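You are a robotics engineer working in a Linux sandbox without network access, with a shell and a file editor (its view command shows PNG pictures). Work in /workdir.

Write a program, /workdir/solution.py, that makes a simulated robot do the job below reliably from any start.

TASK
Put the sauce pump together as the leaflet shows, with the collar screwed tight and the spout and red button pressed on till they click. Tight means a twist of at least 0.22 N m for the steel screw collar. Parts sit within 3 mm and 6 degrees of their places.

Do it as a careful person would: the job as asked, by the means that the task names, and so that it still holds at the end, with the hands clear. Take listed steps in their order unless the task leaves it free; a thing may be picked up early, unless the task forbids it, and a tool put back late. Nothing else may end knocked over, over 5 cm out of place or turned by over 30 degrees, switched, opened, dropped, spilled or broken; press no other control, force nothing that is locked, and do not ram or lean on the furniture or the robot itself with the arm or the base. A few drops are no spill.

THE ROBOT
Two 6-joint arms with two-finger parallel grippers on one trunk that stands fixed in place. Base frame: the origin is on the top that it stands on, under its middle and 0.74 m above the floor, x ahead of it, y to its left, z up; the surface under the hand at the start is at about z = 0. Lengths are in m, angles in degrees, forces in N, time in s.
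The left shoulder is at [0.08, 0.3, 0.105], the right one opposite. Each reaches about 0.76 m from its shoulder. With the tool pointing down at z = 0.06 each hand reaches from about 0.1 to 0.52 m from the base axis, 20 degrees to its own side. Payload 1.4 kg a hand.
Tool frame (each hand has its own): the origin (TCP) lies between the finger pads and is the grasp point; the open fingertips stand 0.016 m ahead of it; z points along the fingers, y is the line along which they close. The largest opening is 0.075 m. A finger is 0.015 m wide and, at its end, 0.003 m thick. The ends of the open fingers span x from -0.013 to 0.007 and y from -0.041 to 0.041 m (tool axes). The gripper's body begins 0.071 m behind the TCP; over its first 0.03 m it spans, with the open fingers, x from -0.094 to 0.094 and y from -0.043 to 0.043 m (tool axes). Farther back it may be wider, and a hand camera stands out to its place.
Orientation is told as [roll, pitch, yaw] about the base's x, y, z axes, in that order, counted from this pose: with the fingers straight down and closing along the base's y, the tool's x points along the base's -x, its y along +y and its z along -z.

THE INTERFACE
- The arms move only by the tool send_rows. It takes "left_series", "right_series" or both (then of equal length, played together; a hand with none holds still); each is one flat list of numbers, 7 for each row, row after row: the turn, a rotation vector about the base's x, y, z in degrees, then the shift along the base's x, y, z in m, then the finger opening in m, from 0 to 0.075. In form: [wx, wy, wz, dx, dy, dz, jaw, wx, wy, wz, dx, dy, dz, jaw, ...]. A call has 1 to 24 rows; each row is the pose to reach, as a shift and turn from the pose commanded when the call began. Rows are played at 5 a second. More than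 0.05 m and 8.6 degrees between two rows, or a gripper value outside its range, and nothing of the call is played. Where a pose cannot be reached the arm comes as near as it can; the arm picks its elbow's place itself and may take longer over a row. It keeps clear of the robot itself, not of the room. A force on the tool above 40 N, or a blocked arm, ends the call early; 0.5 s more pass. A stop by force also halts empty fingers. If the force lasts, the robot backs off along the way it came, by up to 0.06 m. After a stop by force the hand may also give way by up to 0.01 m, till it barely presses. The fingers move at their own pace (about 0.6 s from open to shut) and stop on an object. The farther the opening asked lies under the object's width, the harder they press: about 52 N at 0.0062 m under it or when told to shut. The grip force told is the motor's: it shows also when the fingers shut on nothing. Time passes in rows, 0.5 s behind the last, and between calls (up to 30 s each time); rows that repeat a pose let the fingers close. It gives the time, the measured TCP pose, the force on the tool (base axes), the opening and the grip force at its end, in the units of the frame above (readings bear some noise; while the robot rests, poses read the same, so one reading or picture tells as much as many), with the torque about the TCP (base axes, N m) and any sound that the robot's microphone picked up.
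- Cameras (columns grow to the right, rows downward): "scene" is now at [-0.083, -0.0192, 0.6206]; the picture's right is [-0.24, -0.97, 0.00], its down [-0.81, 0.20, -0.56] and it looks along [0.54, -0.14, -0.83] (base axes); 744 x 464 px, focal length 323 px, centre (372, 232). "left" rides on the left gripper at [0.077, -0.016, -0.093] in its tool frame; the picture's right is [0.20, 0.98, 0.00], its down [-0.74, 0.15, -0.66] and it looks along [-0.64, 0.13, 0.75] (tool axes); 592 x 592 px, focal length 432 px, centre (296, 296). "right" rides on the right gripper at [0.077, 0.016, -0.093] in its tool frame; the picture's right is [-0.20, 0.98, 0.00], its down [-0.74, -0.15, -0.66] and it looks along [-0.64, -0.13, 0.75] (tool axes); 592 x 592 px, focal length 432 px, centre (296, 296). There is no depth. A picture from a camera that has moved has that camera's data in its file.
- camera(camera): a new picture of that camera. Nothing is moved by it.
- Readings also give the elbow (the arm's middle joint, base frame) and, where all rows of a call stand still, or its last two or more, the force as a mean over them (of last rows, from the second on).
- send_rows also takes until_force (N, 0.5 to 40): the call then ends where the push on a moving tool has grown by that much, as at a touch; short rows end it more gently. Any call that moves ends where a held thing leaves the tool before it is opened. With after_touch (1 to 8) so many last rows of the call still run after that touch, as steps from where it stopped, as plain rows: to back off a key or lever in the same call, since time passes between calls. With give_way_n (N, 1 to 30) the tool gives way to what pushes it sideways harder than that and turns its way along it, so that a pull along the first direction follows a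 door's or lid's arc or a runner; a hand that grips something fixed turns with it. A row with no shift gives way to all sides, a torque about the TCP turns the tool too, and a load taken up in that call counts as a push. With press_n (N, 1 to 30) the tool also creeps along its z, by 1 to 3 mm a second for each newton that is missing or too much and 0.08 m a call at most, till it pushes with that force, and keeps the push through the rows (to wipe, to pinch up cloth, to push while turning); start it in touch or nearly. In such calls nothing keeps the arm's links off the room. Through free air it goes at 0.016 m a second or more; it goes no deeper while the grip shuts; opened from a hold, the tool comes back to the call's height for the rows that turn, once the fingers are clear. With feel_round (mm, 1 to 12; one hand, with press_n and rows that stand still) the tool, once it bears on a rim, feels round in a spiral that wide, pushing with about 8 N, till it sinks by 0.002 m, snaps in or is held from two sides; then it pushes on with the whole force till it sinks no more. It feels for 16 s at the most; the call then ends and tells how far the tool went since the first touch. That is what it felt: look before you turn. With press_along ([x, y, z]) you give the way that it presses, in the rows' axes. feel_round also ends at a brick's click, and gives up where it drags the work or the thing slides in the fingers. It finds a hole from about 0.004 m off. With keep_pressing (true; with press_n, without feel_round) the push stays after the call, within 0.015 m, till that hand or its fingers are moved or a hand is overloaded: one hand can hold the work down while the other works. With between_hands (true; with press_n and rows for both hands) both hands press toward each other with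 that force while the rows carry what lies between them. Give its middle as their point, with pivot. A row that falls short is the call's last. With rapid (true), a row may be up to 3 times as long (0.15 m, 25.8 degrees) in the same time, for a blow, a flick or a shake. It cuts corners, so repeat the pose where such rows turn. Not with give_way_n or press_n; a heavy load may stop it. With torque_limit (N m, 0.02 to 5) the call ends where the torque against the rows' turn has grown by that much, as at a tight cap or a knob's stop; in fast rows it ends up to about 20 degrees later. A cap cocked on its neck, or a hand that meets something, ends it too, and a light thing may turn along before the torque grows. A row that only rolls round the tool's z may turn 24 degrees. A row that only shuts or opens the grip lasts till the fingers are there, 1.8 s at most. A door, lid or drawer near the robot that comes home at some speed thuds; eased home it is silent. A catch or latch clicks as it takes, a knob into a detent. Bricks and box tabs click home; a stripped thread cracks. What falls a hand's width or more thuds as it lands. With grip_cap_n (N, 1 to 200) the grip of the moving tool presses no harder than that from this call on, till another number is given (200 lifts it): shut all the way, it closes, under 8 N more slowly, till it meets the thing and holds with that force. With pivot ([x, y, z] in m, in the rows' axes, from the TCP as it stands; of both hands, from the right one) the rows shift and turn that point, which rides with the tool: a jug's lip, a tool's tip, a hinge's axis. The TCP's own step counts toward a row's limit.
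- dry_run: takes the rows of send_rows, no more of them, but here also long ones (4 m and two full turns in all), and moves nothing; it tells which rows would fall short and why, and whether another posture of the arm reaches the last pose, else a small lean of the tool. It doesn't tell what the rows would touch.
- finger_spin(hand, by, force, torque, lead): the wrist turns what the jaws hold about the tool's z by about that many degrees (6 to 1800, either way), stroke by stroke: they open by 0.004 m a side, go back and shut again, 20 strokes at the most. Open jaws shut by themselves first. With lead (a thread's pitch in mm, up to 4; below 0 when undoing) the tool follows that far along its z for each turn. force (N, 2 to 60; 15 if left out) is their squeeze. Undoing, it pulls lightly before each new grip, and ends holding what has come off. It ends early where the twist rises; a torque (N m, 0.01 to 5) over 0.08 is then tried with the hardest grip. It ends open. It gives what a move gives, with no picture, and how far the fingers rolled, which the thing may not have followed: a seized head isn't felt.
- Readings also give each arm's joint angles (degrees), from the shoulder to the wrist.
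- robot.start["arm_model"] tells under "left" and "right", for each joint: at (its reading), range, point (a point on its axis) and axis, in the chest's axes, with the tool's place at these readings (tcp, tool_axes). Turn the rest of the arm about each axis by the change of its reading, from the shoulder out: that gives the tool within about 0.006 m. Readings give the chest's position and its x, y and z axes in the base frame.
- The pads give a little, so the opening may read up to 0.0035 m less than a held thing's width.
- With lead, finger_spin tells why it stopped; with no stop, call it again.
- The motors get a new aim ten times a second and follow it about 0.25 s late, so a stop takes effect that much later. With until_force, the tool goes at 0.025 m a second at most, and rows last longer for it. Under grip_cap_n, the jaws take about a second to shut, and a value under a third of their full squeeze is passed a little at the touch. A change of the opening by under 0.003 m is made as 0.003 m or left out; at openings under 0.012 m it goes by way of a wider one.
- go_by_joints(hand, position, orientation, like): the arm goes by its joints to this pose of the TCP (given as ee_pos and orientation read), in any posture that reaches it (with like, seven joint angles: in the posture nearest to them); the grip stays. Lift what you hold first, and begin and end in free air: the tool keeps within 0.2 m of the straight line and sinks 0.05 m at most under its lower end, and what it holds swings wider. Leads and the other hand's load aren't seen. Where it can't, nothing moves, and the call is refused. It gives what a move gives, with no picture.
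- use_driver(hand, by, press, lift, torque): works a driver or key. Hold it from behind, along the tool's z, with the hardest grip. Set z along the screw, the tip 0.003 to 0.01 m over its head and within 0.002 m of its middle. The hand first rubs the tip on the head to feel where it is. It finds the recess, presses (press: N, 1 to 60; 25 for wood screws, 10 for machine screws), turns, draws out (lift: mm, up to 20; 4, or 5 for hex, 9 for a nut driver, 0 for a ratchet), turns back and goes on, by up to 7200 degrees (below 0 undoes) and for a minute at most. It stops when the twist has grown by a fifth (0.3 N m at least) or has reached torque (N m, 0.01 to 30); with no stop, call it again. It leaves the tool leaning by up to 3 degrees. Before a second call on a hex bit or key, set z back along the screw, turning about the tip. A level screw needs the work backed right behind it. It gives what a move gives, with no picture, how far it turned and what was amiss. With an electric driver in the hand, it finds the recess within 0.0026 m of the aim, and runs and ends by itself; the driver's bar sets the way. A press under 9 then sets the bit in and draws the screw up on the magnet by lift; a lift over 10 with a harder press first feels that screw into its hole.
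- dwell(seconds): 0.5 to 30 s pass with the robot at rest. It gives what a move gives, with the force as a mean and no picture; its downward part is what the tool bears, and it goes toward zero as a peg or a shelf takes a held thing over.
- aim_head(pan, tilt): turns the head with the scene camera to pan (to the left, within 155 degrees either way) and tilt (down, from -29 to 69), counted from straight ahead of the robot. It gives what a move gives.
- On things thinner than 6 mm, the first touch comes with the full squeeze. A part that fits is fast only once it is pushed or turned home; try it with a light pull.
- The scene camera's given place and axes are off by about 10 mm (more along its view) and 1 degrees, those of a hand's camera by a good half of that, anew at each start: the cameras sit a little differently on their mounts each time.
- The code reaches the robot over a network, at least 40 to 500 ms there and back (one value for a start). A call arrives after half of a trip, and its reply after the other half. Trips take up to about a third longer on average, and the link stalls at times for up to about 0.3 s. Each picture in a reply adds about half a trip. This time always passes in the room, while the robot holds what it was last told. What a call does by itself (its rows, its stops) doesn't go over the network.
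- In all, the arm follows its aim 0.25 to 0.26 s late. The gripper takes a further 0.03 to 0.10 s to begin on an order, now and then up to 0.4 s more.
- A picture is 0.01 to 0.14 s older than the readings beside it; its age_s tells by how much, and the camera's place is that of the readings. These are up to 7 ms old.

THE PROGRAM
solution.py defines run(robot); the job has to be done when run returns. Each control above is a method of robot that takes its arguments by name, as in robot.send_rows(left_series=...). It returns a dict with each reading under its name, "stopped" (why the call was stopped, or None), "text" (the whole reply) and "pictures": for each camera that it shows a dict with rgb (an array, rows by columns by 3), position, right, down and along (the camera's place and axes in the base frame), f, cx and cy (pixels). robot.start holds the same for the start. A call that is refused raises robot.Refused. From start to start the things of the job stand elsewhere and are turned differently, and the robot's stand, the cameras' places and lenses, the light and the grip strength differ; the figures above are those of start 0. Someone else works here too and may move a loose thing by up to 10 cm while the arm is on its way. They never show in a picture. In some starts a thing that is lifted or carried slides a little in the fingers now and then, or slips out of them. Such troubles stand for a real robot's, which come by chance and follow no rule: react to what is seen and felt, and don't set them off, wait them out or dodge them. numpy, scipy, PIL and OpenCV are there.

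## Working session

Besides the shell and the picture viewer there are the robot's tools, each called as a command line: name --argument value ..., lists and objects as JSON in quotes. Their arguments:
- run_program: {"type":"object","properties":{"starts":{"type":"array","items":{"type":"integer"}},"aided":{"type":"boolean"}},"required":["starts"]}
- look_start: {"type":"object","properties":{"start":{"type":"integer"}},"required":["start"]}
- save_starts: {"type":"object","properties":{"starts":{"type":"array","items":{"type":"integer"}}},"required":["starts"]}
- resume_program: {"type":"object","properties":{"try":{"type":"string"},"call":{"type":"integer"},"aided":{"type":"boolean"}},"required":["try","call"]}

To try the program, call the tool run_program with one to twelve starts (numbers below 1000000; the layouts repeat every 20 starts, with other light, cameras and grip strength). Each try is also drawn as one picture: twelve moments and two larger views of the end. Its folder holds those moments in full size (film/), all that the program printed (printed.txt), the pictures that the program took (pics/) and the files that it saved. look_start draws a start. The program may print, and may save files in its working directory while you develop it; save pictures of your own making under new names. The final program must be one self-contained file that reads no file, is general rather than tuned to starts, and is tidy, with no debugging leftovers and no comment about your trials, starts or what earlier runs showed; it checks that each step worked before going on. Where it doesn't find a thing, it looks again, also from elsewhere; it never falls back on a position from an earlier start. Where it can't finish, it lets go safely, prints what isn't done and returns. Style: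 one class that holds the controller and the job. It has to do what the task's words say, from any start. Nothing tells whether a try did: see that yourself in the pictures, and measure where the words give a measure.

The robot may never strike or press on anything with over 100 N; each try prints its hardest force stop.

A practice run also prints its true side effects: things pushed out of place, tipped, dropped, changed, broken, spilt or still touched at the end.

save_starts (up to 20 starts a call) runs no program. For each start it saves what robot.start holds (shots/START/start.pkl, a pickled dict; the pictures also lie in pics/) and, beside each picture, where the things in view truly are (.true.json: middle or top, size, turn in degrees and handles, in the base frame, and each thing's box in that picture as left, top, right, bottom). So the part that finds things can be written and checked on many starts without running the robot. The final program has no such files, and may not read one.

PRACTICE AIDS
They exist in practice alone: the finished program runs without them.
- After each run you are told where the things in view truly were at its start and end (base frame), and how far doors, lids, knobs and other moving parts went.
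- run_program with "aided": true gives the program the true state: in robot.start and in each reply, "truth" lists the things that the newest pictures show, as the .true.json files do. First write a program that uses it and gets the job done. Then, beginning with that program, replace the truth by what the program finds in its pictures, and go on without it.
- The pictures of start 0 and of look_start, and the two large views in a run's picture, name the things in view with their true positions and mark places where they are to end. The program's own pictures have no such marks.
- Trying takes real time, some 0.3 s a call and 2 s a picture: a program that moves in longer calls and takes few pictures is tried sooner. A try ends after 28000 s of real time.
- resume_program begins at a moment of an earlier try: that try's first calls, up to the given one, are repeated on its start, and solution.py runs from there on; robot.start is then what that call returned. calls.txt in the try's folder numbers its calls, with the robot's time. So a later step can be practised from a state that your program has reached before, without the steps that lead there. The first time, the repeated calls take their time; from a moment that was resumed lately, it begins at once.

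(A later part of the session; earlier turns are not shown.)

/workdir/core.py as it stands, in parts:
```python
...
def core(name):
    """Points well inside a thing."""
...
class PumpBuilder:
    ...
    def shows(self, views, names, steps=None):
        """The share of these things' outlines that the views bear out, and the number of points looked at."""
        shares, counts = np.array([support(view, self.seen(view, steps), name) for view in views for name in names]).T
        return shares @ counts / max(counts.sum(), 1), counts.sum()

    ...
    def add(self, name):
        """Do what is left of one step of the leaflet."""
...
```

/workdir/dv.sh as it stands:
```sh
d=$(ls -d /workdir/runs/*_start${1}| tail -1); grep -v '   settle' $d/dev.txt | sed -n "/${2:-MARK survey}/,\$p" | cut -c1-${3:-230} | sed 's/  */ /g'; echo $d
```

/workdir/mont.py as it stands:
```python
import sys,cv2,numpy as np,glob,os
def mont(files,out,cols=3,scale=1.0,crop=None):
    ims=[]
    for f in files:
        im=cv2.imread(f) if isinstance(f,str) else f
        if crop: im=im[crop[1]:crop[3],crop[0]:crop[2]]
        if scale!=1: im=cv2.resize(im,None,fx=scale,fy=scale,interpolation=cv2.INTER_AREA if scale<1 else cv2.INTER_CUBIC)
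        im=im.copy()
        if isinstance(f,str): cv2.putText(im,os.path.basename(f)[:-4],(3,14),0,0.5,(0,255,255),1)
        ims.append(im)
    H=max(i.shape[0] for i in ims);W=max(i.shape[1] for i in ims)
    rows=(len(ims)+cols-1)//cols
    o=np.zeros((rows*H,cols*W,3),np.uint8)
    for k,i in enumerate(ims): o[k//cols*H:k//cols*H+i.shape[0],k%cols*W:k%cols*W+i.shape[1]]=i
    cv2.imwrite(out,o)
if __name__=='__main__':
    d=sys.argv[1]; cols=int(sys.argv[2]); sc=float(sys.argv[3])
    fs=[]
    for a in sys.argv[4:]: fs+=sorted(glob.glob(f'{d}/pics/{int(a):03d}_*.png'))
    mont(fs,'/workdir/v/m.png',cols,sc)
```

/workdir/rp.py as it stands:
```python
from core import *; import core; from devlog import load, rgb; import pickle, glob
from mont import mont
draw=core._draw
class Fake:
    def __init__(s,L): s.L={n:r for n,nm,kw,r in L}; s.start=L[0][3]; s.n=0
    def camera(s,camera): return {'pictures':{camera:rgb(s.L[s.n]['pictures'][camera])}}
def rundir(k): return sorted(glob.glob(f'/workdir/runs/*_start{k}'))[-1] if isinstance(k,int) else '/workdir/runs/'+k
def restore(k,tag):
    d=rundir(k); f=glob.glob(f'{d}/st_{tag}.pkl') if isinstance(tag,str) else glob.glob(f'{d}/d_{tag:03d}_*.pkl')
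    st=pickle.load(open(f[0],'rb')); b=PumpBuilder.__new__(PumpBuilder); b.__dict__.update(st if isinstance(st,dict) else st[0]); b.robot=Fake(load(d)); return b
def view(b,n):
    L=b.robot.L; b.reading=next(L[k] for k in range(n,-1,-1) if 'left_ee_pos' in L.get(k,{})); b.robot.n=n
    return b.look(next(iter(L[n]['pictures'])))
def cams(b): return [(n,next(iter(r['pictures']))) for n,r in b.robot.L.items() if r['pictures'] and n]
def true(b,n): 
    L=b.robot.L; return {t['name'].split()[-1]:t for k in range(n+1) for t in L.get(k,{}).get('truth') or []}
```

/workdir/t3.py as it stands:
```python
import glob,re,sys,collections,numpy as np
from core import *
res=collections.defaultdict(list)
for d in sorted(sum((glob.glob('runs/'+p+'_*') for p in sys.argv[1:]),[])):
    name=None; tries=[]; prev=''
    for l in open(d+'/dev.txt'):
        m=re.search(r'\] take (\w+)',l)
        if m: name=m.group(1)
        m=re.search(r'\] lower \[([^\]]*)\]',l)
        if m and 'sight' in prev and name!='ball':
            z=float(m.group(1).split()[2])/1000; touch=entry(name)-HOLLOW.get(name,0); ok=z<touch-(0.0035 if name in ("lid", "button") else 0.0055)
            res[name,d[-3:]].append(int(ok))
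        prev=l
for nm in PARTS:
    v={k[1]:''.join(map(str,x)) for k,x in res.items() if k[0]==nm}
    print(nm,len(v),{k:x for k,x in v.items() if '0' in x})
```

run_program --starts '[180,181,182,183,184,185,186,187,188,189]' --aided true

```text
start 180: the program ran to its end; ended at 727 s after 390 calls; force stops 0; side effects: none; picture: runs/047_start180/film.png
truly, at the start (base frame, m): steel pump jar middle [0.308, -0.114, 0.068], turned -90.0 degrees; black pump lid middle [0.354, 0.025, 0.029], turned 87.0 degrees; white pump barrel middle [0.454, 0.253, 0.065], turned -28.0 degrees; steel valve ball middle [0.262, 0.036, 0.03], turned -90.0 degrees; steel spring middle [0.496, 0.176, 0.011], turned -80.0 degrees; blue piston middle [0.483, -0.309, 0.04], turned -179.0 degrees; steel screw collar middle [0.315, -0.211, 0.025], turned 91.0 degrees; red push button middle [0.201, -0.178, 0.016], turned 123.0 degrees; green prep board middle [0.338, -0.114, 0.006], turned -90.0 degrees; sauce pump leaflet middle [0.618, -0.1, 0.133], turned -92.0 degrees; ball rest middle [0.262, 0.036, 0.018], turned -90.0 degrees
truly, at the end (base frame, m): steel pump jar middle [0.303, -0.103, 0.068], turned -106.0 degrees; black pump lid middle [0.303, -0.103, 0.133], turned 72.0 degrees; blue piston middle [0.303, -0.104, 0.17], turned -169.0 degrees; steel screw collar middle [0.303, -0.103, 0.15], turned 20.0 degrees; black pump spout middle [0.273, -0.094, 0.213], turned -109.0 degrees; red push button middle [0.303, -0.104, 0.23], turned 30.0 degrees; green prep board middle [0.338, -0.114, 0.006], turned -90.0 degrees; ball rest middle [0.262, 0.037, 0.017], turned -90.0 degrees; sauce pump leaflet middle [0.618, -0.1, 0.133], turned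 -92.0 degrees
The pump is put together.

start 181: the program ran to its end; ended at 787 s after 418 calls; force stops 0; side effects: none; picture: runs/047_start181/film.png
truly, at the start (base frame, m): steel pump jar middle [0.141, -0.074, 0.066], turned 9.0 degrees; black pump lid middle [0.35, 0.06, 0.029], turned -72.0 degrees; white pump barrel middle [0.301, 0.225, 0.065], turned -32.0 degrees; steel valve ball middle [0.212, 0.032, 0.03], turned -90.0 degrees; steel spring middle [0.213, 0.099, 0.04], turned -5.0 degrees; blue piston middle [0.394, -0.072, 0.052], turned -177.0 degrees; steel screw collar middle [0.163, -0.252, 0.025], turned -90.0 degrees; black pump spout middle [0.187, -0.37, 0.029], turned 128.0 degrees; red push button middle [0.411, -0.353, 0.02], turned -112.0 degrees; green prep board middle [0.288, -0.118, 0.006], turned -90.0 degrees; sauce pump leaflet middle [0.566, -0.081, 0.133], turned -88.0 degrees; ball rest middle [0.212, 0.032, 0.018], turned -90.0 degrees
truly, at the end (base frame, m): steel pump jar middle [0.26, -0.06, 0.068], turned -10.0 degrees; black pump lid middle [0.26, -0.06, 0.133], turned -12.0 degrees; blue piston middle [0.26, -0.06, 0.17], turned 141.0 degrees; steel screw collar middle [0.26, -0.06, 0.15], turned -54.0 degrees; black pump spout middle [0.255, -0.09, 0.213], turned -8.0 degrees; red push button middle [0.26, -0.06, 0.23], turned -61.0 degrees; green prep board middle [0.288, -0.118, 0.006], turned -90.0 degrees; sauce pump leaflet middle [0.566, -0.081, 0.133], turned -88.0 degrees; ball rest middle [0.212, 0.032, 0.017], turned -90.0 degrees
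The pump is put together.

start 182: the program ran to its end; ended at 716 s after 406 calls; force stops 0; side effects: none; picture: runs/047_start182/film.png
truly, at the start (base frame, m): steel pump jar middle [0.284, 0.116, 0.068], turned -153.0 degrees; black pump lid middle [0.415, 0.298, 0.029], turned 88.0 degrees; white pump barrel middle [0.323, 0.252, 0.065], turned -106.0 degrees; steel valve ball middle [0.267, 0.256, 0.03], turned -90.0 degrees; steel spring middle [0.426, 0.459, 0.04], turned 127.0 degrees; blue piston middle [0.427, 0.097, 0.052], turned -20.0 degrees; steel screw collar middle [0.371, -0.197, 0.025], turned 61.0 degrees; black pump spout middle [0.286, -0.16, 0.029], turned 165.0 degrees; red push button middle [0.467, -0.18, 0.02], turned -108.0 degrees; ball rest middle [0.267, 0.256, 0.018], turned -90.0 degrees; green prep board middle [0.342, 0.106, 0.006], turned -90.0 degrees; sauce pump leaflet middle [0.608, 0.101, 0.133], turned -94.0 degrees
truly, at the end (base frame, m): steel pump jar middle [0.284, 0.116, 0.068], turned -155.0 degrees; black pump lid middle [0.284, 0.116, 0.133], turned 23.0 degrees; blue piston middle [0.283, 0.116, 0.17], turned 0.0 degrees; steel screw collar middle [0.284, 0.116, 0.15], turned 40.0 degrees; black pump spout middle [0.272, 0.144, 0.213], turned -158.0 degrees; red push button middle [0.283, 0.116, 0.23], turned -46.0 degrees; ball rest middle [0.267, 0.256, 0.017], turned -90.0 degrees; green prep board middle [0.342, 0.106, 0.006], turned -90.0 degrees; sauce pump leaflet middle [0.608, 0.101, 0.133], turned -94.0 degrees
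The pump is put together.

start 183: the program ran to its end; ended at 747 s after 406 calls; force stops 0; side effects: none; picture: runs/047_start183/film.png
truly, at the start (base frame, m): steel pump jar middle [0.138, -0.02, 0.066], turned -33.0 degrees; black pump lid middle [0.363, 0.108, 0.029], turned -109.0 degrees; white pump barrel middle [0.209, 0.194, 0.065], turned 92.0 degrees; steel valve ball middle [0.212, 0.1, 0.03], turned -90.0 degrees; steel spring middle [0.409, 0.244, 0.04], turned -105.0 degrees; blue piston middle [0.336, -0.117, 0.052], turned -175.0 degrees; steel screw collar middle [0.373, -0.292, 0.025], turned -151.0 degrees; black pump spout middle [0.189, -0.309, 0.029], turned 106.0 degrees; red push button middle [0.218, -0.151, 0.02], turned -112.0 degrees; sauce pump leaflet middle [0.565, -0.121, 0.133], turned -88.0 degrees; ball rest middle [0.212, 0.1, 0.018], turned -90.0 degrees; green prep board middle [0.287, -0.049, 0.006], turned -90.0 degrees
truly, at the end (base frame, m): steel pump jar middle [0.266, -0.022, 0.068], turned -3.0 degrees; black pump lid middle [0.266, -0.022, 0.133], turned 175.0 degrees; blue piston middle [0.266, -0.022, 0.17], turned 162.0 degrees; steel screw collar middle [0.266, -0.022, 0.15], turned -107.0 degrees; black pump spout middle [0.263, -0.053, 0.213], turned -5.0 degrees; red push button middle [0.266, -0.022, 0.23], turned -137.0 degrees; ball rest middle [0.212, 0.101, 0.018], turned -90.0 degrees; sauce pump leaflet middle [0.565, -0.121, 0.133], turned -88.0 degrees; green prep board middle [0.287, -0.049, 0.006], turned -90.0 degrees
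The pump is put together.

start 184: the program ran to its end; ended at 862 s after 412 calls; force stops 0; side effects: none; picture: runs/047_start184/film.png
truly, at the start (base frame, m): steel pump jar middle [0.257, -0.053, 0.068], turned 20.0 degrees; black pump lid middle [0.436, 0.195, 0.029], turned 179.0 degrees; white pump barrel middle [0.156, 0.151, 0.017], turned -80.0 degrees; steel valve ball middle [0.265, 0.14, 0.03], turned -90.0 degrees; steel spring middle [0.342, 0.216, 0.04], turned -125.0 degrees; blue piston middle [0.34, 0.107, 0.052], turned -114.0 degrees; steel screw collar middle [0.453, -0.27, 0.025], turned 143.0 degrees; black pump spout middle [0.263, -0.268, 0.029], turned 83.0 degrees; red push button middle [0.224, -0.21, 0.02], turned 86.0 degrees; ball rest middle [0.265, 0.14, 0.018], turned -90.0 degrees; green prep board middle [0.34, -0.01, 0.006], turned -90.0 degrees; sauce pump leaflet middle [0.616, -0.003, 0.133], turned -89.0 degrees
truly, at the end (base frame, m): steel pump jar middle [0.257, -0.05, 0.068], turned 16.0 degrees; black pump lid middle [0.258, -0.05, 0.133], turned -166.0 degrees; blue piston middle [0.258, -0.05, 0.17], turned -152.0 degrees; steel screw collar middle [0.258, -0.05, 0.15], turned 177.0 degrees; black pump spout middle [0.265, -0.08, 0.213], turned 14.0 degrees; red push button middle [0.258, -0.05, 0.23], turned 161.0 degrees; ball rest middle [0.264, 0.138, 0.018], turned -90.0 degrees; green prep board middle [0.34, -0.01, 0.006], turned -90.0 degrees
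The pump is put together.

start 185: the program ran to its end; ended at 779 s after 431 calls; force stops 0; side effects: none; picture: runs/047_start185/film.png
truly, at the start (base frame, m): steel pump jar middle [0.221, 0.039, 0.068], turned -96.0 degrees; black pump lid middle [0.406, 0.172, 0.029], turned -164.0 degrees; white pump barrel middle [0.366, 0.373, 0.065], turned -64.0 degrees; steel valve ball middle [0.259, 0.154, 0.03], turned -88.0 degrees; steel spring middle [0.426, 0.357, 0.04], turned 96.0 degrees; blue piston middle [0.51, -0.152, 0.034], turned 26.0 degrees; steel screw collar middle [0.366, -0.238, 0.025], turned 167.0 degrees; black pump spout middle [0.236, -0.255, 0.029], turned 116.0 degrees; red push button middle [0.227, -0.113, 0.02], turned 99.0 degrees; ball rest middle [0.259, 0.154, 0.018], turned -88.0 degrees; green prep board middle [0.338, 0.006, 0.006], turned -88.0 degrees; sauce pump leaflet middle [0.611, -0.045, 0.133], turned -90.0 degrees
truly, at the end (base frame, m): steel pump jar middle [0.291, 0.061, 0.068], turned -1.0 degrees; black pump lid middle [0.292, 0.061, 0.133], turned 178.0 degrees; blue piston middle [0.292, 0.061, 0.17], turned 88.0 degrees; steel screw collar middle [0.292, 0.061, 0.15], turned -146.0 degrees; black pump spout middle [0.291, 0.03, 0.213], turned -2.0 degrees; red push button middle [0.292, 0.061, 0.23], turned 136.0 degrees; ball rest middle [0.259, 0.154, 0.017], turned -88.0 degrees
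The pump is put together.

start 186: the program ran to its end; ended at 743 s after 409 calls; force stops 0; side effects: none; picture: runs/047_start186/film.png
truly, at the start (base frame, m): steel pump jar middle [0.381, -0.237, 0.068], turned -178.0 degrees; black pump lid middle [0.335, 0.155, 0.029], turned -90.0 degrees; white pump barrel middle [0.395, 0.325, 0.065], turned -24.0 degrees; steel valve ball middle [0.215, 0.14, 0.03], turned -90.0 degrees; steel spring middle [0.32, 0.367, 0.04], turned -167.0 degrees; blue piston middle [0.389, -0.009, 0.052], turned -79.0 degrees; steel screw collar middle [0.148, -0.045, 0.021], turned 92.0 degrees; black pump spout middle [0.281, -0.368, 0.029], turned 5.0 degrees; red push button middle [0.215, 0.193, 0.02], turned 179.0 degrees; ball rest middle [0.215, 0.14, 0.018], turned -90.0 degrees; sauce pump leaflet middle [0.56, -0.01, 0.133], turned -90.0 degrees; green prep board middle [0.29, -0.01, 0.006], turned -90.0 degrees
truly, at the end (base frame, m): steel pump jar middle [0.327, -0.097, 0.068], turned 137.0 degrees; black pump lid middle [0.327, -0.097, 0.133], turned 136.0 degrees; blue piston middle [0.327, -0.098, 0.17], turned -76.0 degrees; steel screw collar middle [0.327, -0.097, 0.15], turned 150.0 degrees; black pump spout middle [0.349, -0.076, 0.213], turned 135.0 degrees; red push button middle [0.327, -0.098, 0.23], turned -145.0 degrees; ball rest middle [0.217, 0.141, 0.017], turned -90.0 degrees; green prep board middle [0.29, -0.01, 0.006], turned -90.0 degrees
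The pump is put together.

start 187: the program ran to its end; ended at 980 s after 524 calls; force stops 0; side effects: none; picture: runs/047_start187/film.png
truly, at the start (base frame, m): steel pump jar middle [0.179, -0.092, 0.068], turned -175.0 degrees; black pump lid middle [0.358, 0.046, 0.029], turned -84.0 degrees; white pump barrel middle [0.328, 0.166, 0.065], turned -55.0 degrees; steel valve ball middle [0.215, 0.04, 0.03], turned -90.0 degrees; steel spring middle [0.458, 0.155, 0.011], turned -90.0 degrees; blue piston middle [0.46, -0.069, 0.031], turned -128.0 degrees; steel screw collar middle [0.303, -0.437, 0.025], turned 20.0 degrees; red push button middle [0.152, -0.214, 0.016], turned 140.0 degrees; green prep board middle [0.29, -0.11, 0.006], turned -90.0 degrees; sauce pump leaflet middle [0.567, -0.1, 0.133], turned -93.0 degrees; ball rest middle [0.215, 0.04, 0.018], turned -90.0 degrees
truly, at the end (base frame, m): steel pump jar middle [0.289, -0.106, 0.068], turned 109.0 degrees; black pump lid middle [0.289, -0.106, 0.133], turned -73.0 degrees; blue piston middle [0.289, -0.106, 0.17], turned -84.0 degrees; steel screw collar middle [0.289, -0.106, 0.15], turned 32.0 degrees; black pump spout middle [0.318, -0.096, 0.213], turned 108.0 degrees; red push button middle [0.289, -0.106, 0.23], turned 146.0 degrees; green prep board middle [0.29, -0.11, 0.006], turned -90.0 degrees; sauce pump leaflet middle [0.567, -0.1, 0.133], turned -93.0 degrees; ball rest middle [0.215, 0.04, 0.018], turned -90.0 degrees
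Trouble with the lid: the lid doesn't show over the pump
Trouble with the piston: the piston doesn't show over the pump
Trouble with the piston: the piston doesn't show over the pump
The pump is put together.

start 188: the program ran to its end; ended at 743 s after 406 calls; force stops 0; side effects: none; picture: runs/047_start188/film.png
truly, at the start (base frame, m): steel pump jar middle [0.144, -0.034, 0.066], turned 46.0 degrees; black pump lid middle [0.335, 0.105, 0.029], turned -90.0 degrees; white pump barrel middle [0.178, 0.179, 0.065], turned -28.0 degrees; steel valve ball middle [0.215, 0.09, 0.03], turned -90.0 degrees; steel spring middle [0.281, 0.316, 0.04], turned -54.0 degrees; blue piston middle [0.328, -0.214, 0.052], turned -95.0 degrees; steel screw collar middle [0.398, -0.324, 0.025], turned 144.0 degrees; black pump spout middle [0.292, -0.39, 0.029], turned 56.0 degrees; red push button middle [0.278, -0.023, 0.02], turned 29.0 degrees; green prep board middle [0.29, -0.06, 0.006], turned -90.0 degrees; ball rest middle [0.215, 0.09, 0.018], turned -90.0 degrees; sauce pump leaflet middle [0.546, 0.023, 0.133], turned -86.0 degrees
truly, at the end (base frame, m): steel pump jar middle [0.353, -0.112, 0.068], turned -1.0 degrees; black pump lid middle [0.353, -0.113, 0.133], turned 178.0 degrees; blue piston middle [0.353, -0.113, 0.17], turned -101.0 degrees; steel screw collar middle [0.353, -0.113, 0.15], turned 161.0 degrees; black pump spout middle [0.353, -0.144, 0.213], turned 0.0 degrees; red push button middle [0.353, -0.113, 0.23], turned -6.0 degrees; ball rest middle [0.216, 0.09, 0.017], turned -90.0 degrees; green prep board middle [0.29, -0.06, 0.006], turned -90.0 degrees; sauce pump leaflet middle [0.546, 0.023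, 0.133], turned -86.0 degrees
The pump is put together.

start 189: the program ran to its end; ended at 759 s after 430 calls; force stops 0; side effects: none; picture: runs/047_start189/film.png
truly, at the start (base frame, m): steel pump jar middle [0.279, -0.129, 0.068], turned -155.0 degrees; black pump lid middle [0.401, 0.158, 0.029], turned 158.0 degrees; white pump barrel middle [0.452, 0.285, 0.065], turned 146.0 degrees; steel valve ball middle [0.265, 0.14, 0.03], turned -90.0 degrees; steel spring middle [0.177, 0.192, 0.011], turned 87.0 degrees; blue piston middle [0.465, 0.058, 0.052], turned -103.0 degrees; steel screw collar middle [0.196, 0.008, 0.021], turned 141.0 degrees; black pump spout middle [0.231, -0.341, 0.029], turned -11.0 degrees; red push button middle [0.345, -0.282, 0.02], turned 166.0 degrees; ball rest middle [0.265, 0.14, 0.018], turned -90.0 degrees; green prep board middle [0.34, -0.01, 0.006], turned -90.0 degrees; sauce pump leaflet middle [0.604, -0.022, 0.133], turned -92.0 degrees
truly, at the end (base frame, m): steel pump jar middle [0.279, -0.127, 0.068], turned -158.0 degrees; black pump lid middle [0.279, -0.127, 0.133], turned 20.0 degrees; blue piston middle [0.28, -0.127, 0.17], turned -176.0 degrees; steel screw collar middle [0.279, -0.127, 0.15], turned -157.0 degrees; black pump spout middle [0.268, -0.098, 0.213], turned -159.0 degrees; red push button middle [0.28, -0.127, 0.23], turned -159.0 degrees; ball rest middle [0.265, 0.14, 0.017], turned -90.0 degrees; green prep board middle [0.34, -0.01, 0.006], turned -90.0 degrees
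The pump is put together.
```

```bash
cd /workdir; export OMP_NUM_THREADS=1 OPENBLAS_NUM_THREADS=1; python3 t3.py 047 | grep -v '{}'; cat runs/047*/dev.txt | grep steered | awk '{print $4}' | sort -n | tail -12 | tr '\n' ' '; echo; sh dv.sh 187 'MARK jar' 170 | sed -n 1,12p; sh dv.sh 187 'MARK spring' 170 | sed -n 1,26p; for d in runs/047_*; do echo -n "${d: -3} "; grep 'steps' $d/dev.txt | tail -1 | sed 's/.*steps//; s/  */ /g' | cut -c1-90 | tr '\n' ' '; echo " | align $(grep '\] align' $d/dev.txt | awk '{print $4}' | tr '\n' ' ')"; done
```

```text
piston 10 {'185': '0', '186': '01', '187': '0'}
0.2 0.5 0.6 0.6 0.7 0.7 
[68 146s] MARK jar wall 359 cpu 80 mem 631
[68 146s] take lid right 0.87 lean 25 False
[71 152s] find spout scene 0 False
[71 152s] seen 0.78 [0.2 0.1 0. ] [ 0. 0. 0.1 0.2 -0.5 -0. -0.6 -1.3 -0.3]
[74 158s] shut tcp [356.1 43.4 43.3] F [-0.5 0.2 0.5] T [-6. -6. 1.] w 38.0 g 59 | 
[76 163s] watch left 0.98 -50.0 50.0 0.3 0.99
[80 167s] sight grip [-0.2 -0.3 -0.1] [-0.1 -0.4 -0.6] jar [-0.7 -0.1] tool [1.5 0.7 0.9] [27 27 44 69 44 69] at [ 0.4 -2.1 137.2]
[80 167s] TROUBLE lid the lid doesn't show over the pump 
[80 167s] MARK trouble_80 wall 393 cpu 85 mem 631
[84 179s] watch left 0.98 -50.0 50.0 0.3 0.99
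[88 183s] sight grip [ 0.7 0.5 -0.6] [0.4 0.3 0.9] jar [-0.5 0.3] tool [ 4. -0.8 0.4] [27 38 59 67 59 67] at [ -2.8 -0.3 135.6]
[96 192s] sight grip [ 0. -0. -0.] [ 0. -0. 0.] jar [ 0.1 -0. ] tool [-0.3 0.4 0.2] [27 39 69 69 69 69] at [ 3.1 -3. 119.2]
[199 349s] MARK spring wall 713 cpu 108 mem 631
[199 349s] take piston right 0.31 lean 95 False
[203 358s] find spout scene 0 False
[203 358s] find collar scene 0 False
[203 358s] seen 1.0 [0.9 0.4 0.1] [ 0.2 0. 0.1 0.1 0. -0.1 -1. -1.5 0.8]
[210 369s] shut tcp [473.7 -71.4 51.8] F [1.3 0.9 0. ] T [ 1. 3. -1.] w 10.7 g 59 | 
[212 376s] watch left 0.94 -90.0 50.0 0.3 1.0
[216 381s] sight grip [ 1.4 0.2 -2.7] [ 0.1 -0.7 0.3] jar [-0. 1.4] tool [ 0.1 -0.8 0.5] [83 75 0 46 0 34] at [ -1.8 2.1 167.8]
[216 381s] TROUBLE piston the piston doesn't show over the pump 
[216 381s] MARK trouble_216 wall 763 cpu 116 mem 631
[220 395s] watch left 0.94 -90.0 50.0 0.3 1.0
[224 399s] sight grip [-0. 0. -0.] [-0. 0. -0.] jar [0.4 0.4] tool [ 0.6 -0.6 0.8] [83 76 0 46 0 35] at [ -1. 2.1 167.7]
[224 399s] TROUBLE piston the piston doesn't show over the pump 
[224 399s] MARK trouble_224 wall 799 cpu 119 mem 631
[230 416s] down tcp [ 259.6 -348.9 30.5] F [1.8 1.9 6.5] T [ 5. 0. -3.] w 10.7 g 59 | 
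[231 417s] relaxed tcp [ 259.6 -349.2 30.7] F [ 0.3 0.2 -0.4] T [-1. 1. -3.] w 10.7 g 60 | 
[233 420s] take piston right 0.46 lean 85 False
[236 422s] find piston scene 10 [ 210.6 -389.5 25.7]
[236 422s] seen 0.86 [ 3.4 -3.2 0. ] [-0.5 -0.2 -0.1 -0.2 0.4 0.1 -0.2 1.6 -1.3]
[241 430s] shut tcp [ 263.9 -349.9 32.5] F [ 0.3 -0.1 0. ] T [1. 0. 2.] w 10.4 g 60 | 
[243 436s] watch left 1.0 -60.0 50.0 0.27 0.94
[247 440s] sight grip [-0.4 -0.1 1.8] [ 0. -0.1 0. ] jar [ 0.9 -0.1] tool [ 0.9 -0.7 -0. ] [82 77 0 54 0 78] at [ -0.4 -2.9 169.8]
[254 448s] sight grip [-0.1 0.1 0.2] [-0. -0.1 0.1] jar [ 0.1 -0.4] tool [-0.3 0.1 0.9] [91 79 0 48 0 74] at [ 1.9 -1.8 152.1]
[259 452s] sight grip [-0. 0. 0.1] [-0. -0.1 0. ] jar [ 0.3 -0.4] tool [-0.7 0.3 0.5] [91 82 0 48 0 74] at [ 2.3 -2.5 151.2]
[267 459s] sight grip [ 0.2 0. -0.5] [0. 0.4 0. ] jar [ 0.5 -0.4] tool [ 0.6 0.6 -0.5] [93 82 0 50 0 75] at [ 1.4 -2.3 150.3]
[268 463s] lower [ 0.5 -0.9 143.2][-0.1 0.9] tcp [ 283.8 -125.2 219.8] F [-1.2 -0.5 0.8] T [ 1. 6. -2.] w 10.4 g 59 | 
180  [14. 24. 31. 40. 36. 35. 44. 41.]  | align 0.5 
181  [36. 53. 40.]  | align 1.1 
182  [46. 40.]  | align -0.1 
183  [19. 20. 32. 46. 55.]  | align 0.7 
184  [22. 32. 48. 54.]  | align 0.2 
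185  [14. 20. 43. 50.]  | align 2.6 1.4 
186  [35. 36. 40. 36. 53. 49.]  | align 0.5 
187  [33. 34. 33. 41. 46.]  | align 2.4 
188  [19. 53. 47.]  | align 0.7 
189  [15. 19. 31. 52. 46.]  | align -0.2 
```

```bash
cd /workdir; python3 - <<'E'
from mont import mont
import glob
d='runs/047_start187/'
mont([glob.glob(d+'d_080_*.jpg')[0],glob.glob(d+'d_216_*.jpg')[0]],'v/m.png',1,1)
E
```

```text
(no output)
```

View /workdir/v/m.png

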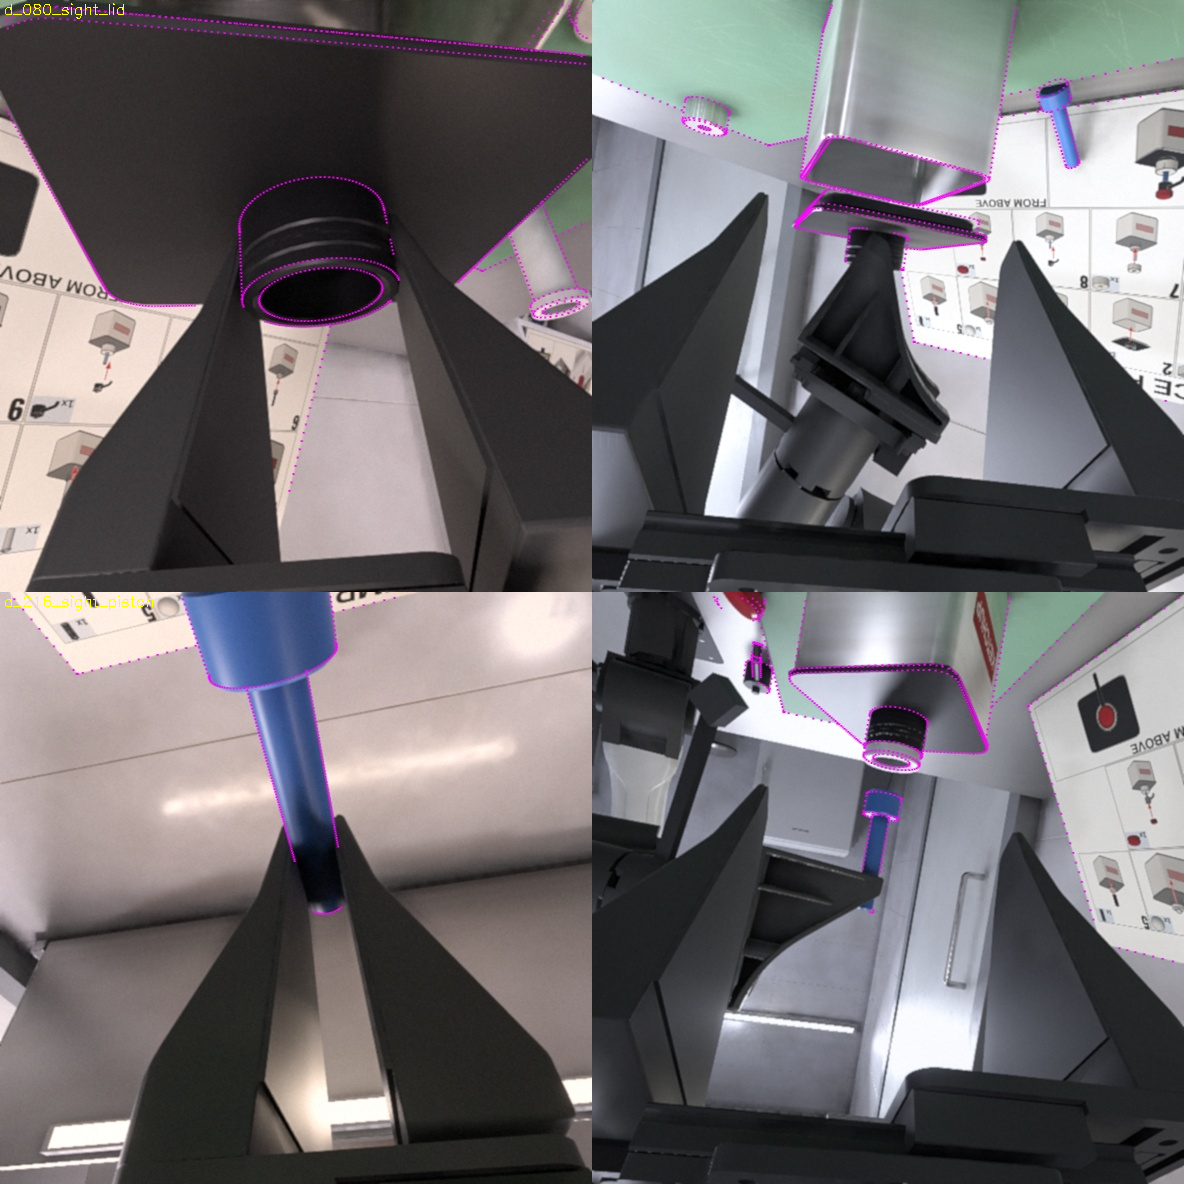

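```bash
cd /workdir; export OMP_NUM_THREADS=1 OPENBLAS_NUM_THREADS=1; cat > t10.py <<'E'
from rp import *
import re,sys,collections
res=collections.defaultdict(list)
mc=core.misfit_colour
for d in sorted(glob.glob('runs/04[567]_*')):
    seen=set()
    for f in sorted(glob.glob(d+'/d_*sight_*.pkl')):
        n=int(f.split('/d_')[1][:3]); name=f[:-4].split('_')[-1]
        if name in seen: continue
        seen.add(name)
        b=restore(d[5:],n); vs=[view(b,n-1),view(b,n)]
        r=[]
        for col in (1,0):
            core.misfit_colour=mc if col else lambda *a:0
            r+=[b.shows(vs,[name])[0],b.shows(vs,b.built)[0]]
        res[name].append(r)
for name,r in res.items():
    r=np.sort(np.array(r),0); print(name,'held',(r[:4,0]*100).astype(int),'nocol',(r[:4,2]*100).astype(int),'| pump',(r[:4,1]*100).astype(int),'nocol',(r[:4,3]*100).astype(int))
E
time python3 t10.py
```

```text
lid held [28 51 54 55] nocol [61 65 66 66] | pump [55 59 60 62] nocol [55 62 63 65]
barrel held [63 69 70 70] nocol [63 69 70 70] | pump [74 75 78 79] nocol [74 75 78 79]
ball held [27 29 31 32] nocol [28 30 33 34] | pump [62 69 70 70] nocol [70 71 72 72]
spring held [34 41 48 52] nocol [34 41 48 52] | pump [52 71 72 72] nocol [72 72 72 73]
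piston held [47 65 73 80] nocol [60 73 80 80] | pump [34 42 45 58] nocol [67 69 70 70]
collar held [67 69 70 70] nocol [67 69 70 70] | pump [77 78 78 78] nocol [78 78 79 80]
spout held [64 65 65 66] nocol [64 65 65 66] | pump [72 77 77 79] nocol [75 78 79 79]
button held [73 73 76 79] nocol [73 76 78 79] | pump [76 76 76 76] nocol [76 76 78 79]
real	1m2.226s
user	1m0.832s
sys	0m0.768s
```

```bash
cd /workdir && ls && grep -n "def support" -A45 src/b_vision.py
```

```text
__pycache__
build.py
cams.pkl
cams2.pkl
core.py
data.py
dev.py
devlog.py
dv.sh
ed.py
exp
exp0.py
fing.pkl
fing.py
kin.py
lg.py
mk.sh
mon.sh
mon.txt
mont.py
pics
rp.py
runs
sh.pkl
sh.py
shots
solution.py
solution_044.py.bak
src
src_034
src_037
src_042
src_044
src_046
start0
t1.py
t10.py
t2.py
t3.py
t4.py
t5.py
t6.py
t7.py
t8.py
t9.py
t_arm.py
t_ball.py
t_bias.py
t_cal.py
t_crop.py
t_find.py
t_look.py
t_mount.py
t_noz.py
t_plan.py
t_s7.py
t_s7b.py
t_same.py
t_servo.py
t_sight.py
t_slip.py
t_x.py
t_y.py
t_z.py
tr.py
v
vis0.py
viz.py
261:def support(view, seen, name):
262-    """The share of a thing's visible outline that lies on edges of the picture, and the number of its points.
263-
264-    Edges that run only one way may belong to anything, so the direction with the least support limits the share.
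265-    """
266-    _, spots, normals = traced(view, seen, name)
267-    if len(spots) < 6:
268-        return 0, 0
269-    scale = zoom(view, seen[name])
270-    source = (True, scale) if name == "spring" else (False, 0)
271-    slack = 1 + scale * (1 if name == "spring" else 0.25)
272-    offset, strength = nearest_edges(edge_image(view, *source), spots, normals, int(slack + 1.5))
273-    along = agreement(grain(view, *source, 1), spots + offset[:, None] * normals, normals)
274-    good = ramp(np.abs(offset), slack + 0.5, slack - 0.5) * ramp(strength, 1, 3) * ramp(along, 0, 0.2)
275-    facing = (normals @ spin(Z, np.arange(0, 180, 15))[:, :2, 0].T) ** 4
276-    share = min(good.mean(), 2 * ((good @ facing + 3 * good.mean()) / (facing.sum(0) + 3)).min())
277-    return share * (1 - ramp(misfit_colour(view, seen, name, seen[name]), 0.25, 0.9)), len(spots)
278-
279-
280-def stacked(poses, count):
281-    """The things' poses as stacks with one for each of so many trials, and those of the first trial."""
282-    stacks = {name: np.broadcast_to(frames, (count, 4, 4)) for name, frames in poses.items()}
283-    return stacks, {name: frames[0] for name, frames in stacks.items()}
284-
285-
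286-def adjust(layout, spreads, names, reaches, start):
287-    """Fit unknowns of the given spreads so that the named things' outlines fall on the pictures' edges.
288-
289-    layout turns stacks of trial values, keyed like spreads, into views with the things' poses in their cameras' frames.
290-    """
291-    spread = np.concatenate(list(spreads.values()))
292-    cuts = np.cumsum([len(values) for values in spreads.values()])[:-1]
293-    state = np.concatenate([start.get(key, 0 * values) for key, values in spreads.items()]) / np.maximum(spread, 1e-9)
294-    probes = np.eye(len(spread) + 1)[:, 1:] / 1000
295-    for reach in reaches:
296-        rows = [np.zeros((0, len(spread) + 2))]
297-        for view, poses in layout(dict(zip(spreads, np.split((state + probes) * spread, cuts, 1)))):
298-            stacks, seen = stacked(poses, len(probes))
299-            for name in names:
300-                points, spots, normals = traced(view, seen, name)
301-                if len(points):
302-                    image = edge_image(view, name == "spring", zoom(view, seen[name]) if name == "spring" else 0)
303-                    near = max(2, reach // 2) if view.camera == "scene" else reach
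304-                    moved = ((pixels(view, carry(stacks[name][1:], points)) - spots) * normals).sum(-1).T * 1000
305-                    offset, strength = nearest_edges(image, spots, normals, near)
306-                    scatter = max(near / 4, 0.6) * (3 if name == "spring" else 1)
```

```bash
cd /workdir && cat t10.py; grep -n "support(" src/*.py; cat mk.sh; cat build.py
```

```text
from rp import *
import re,sys,collections
res=collections.defaultdict(list)
mc=core.misfit_colour
for d in sorted(glob.glob('runs/04[567]_*')):
    seen=set()
    for f in sorted(glob.glob(d+'/d_*sight_*.pkl')):
        n=int(f.split('/d_')[1][:3]); name=f[:-4].split('_')[-1]
        if name in seen: continue
        seen.add(name)
        b=restore(d[5:],n); vs=[view(b,n-1),view(b,n)]
        r=[]
        for col in (1,0):
            core.misfit_colour=mc if col else lambda *a:0
            r+=[b.shows(vs,[name])[0],b.shows(vs,b.built)[0]]
        res[name].append(r)
for name,r in res.items():
    r=np.sort(np.array(r),0); print(name,'held',(r[:4,0]*100).astype(int),'nocol',(r[:4,2]*100).astype(int),'| pump',(r[:4,1]*100).astype(int),'nocol',(r[:4,3]*100).astype(int))
src/b_vision.py:261:def support(view, seen, name):
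src/d_see.py:97:        shares, counts = np.array([support(view, self.seen(view, steps), name) for view in views for name in names]).T
cat /workdir/exp/lib.py - > /workdir/exp/cur.py && cd /workdir && python3 build.py dev exp/cur.py
import sys,glob,re
src=''.join(open(f).read() for f in sorted(glob.glob('/workdir/src/[a-z]_*.py')))
open('/workdir/core.py','w').write(src+'\n'+open('/workdir/dev.py').read())
if len(sys.argv)>1:
    src+='\n\nimport sys; sys.path.insert(0,"/workdir")\n'+open('/workdir/dev.py').read()+'\n'+(open(sys.argv[2]).read() if len(sys.argv)>2 else '')
else:
    src=''.join(l for l in src.splitlines(True) if not l.rstrip().endswith('# dev'))
open('/workdir/solution.py','w').write(src)
```

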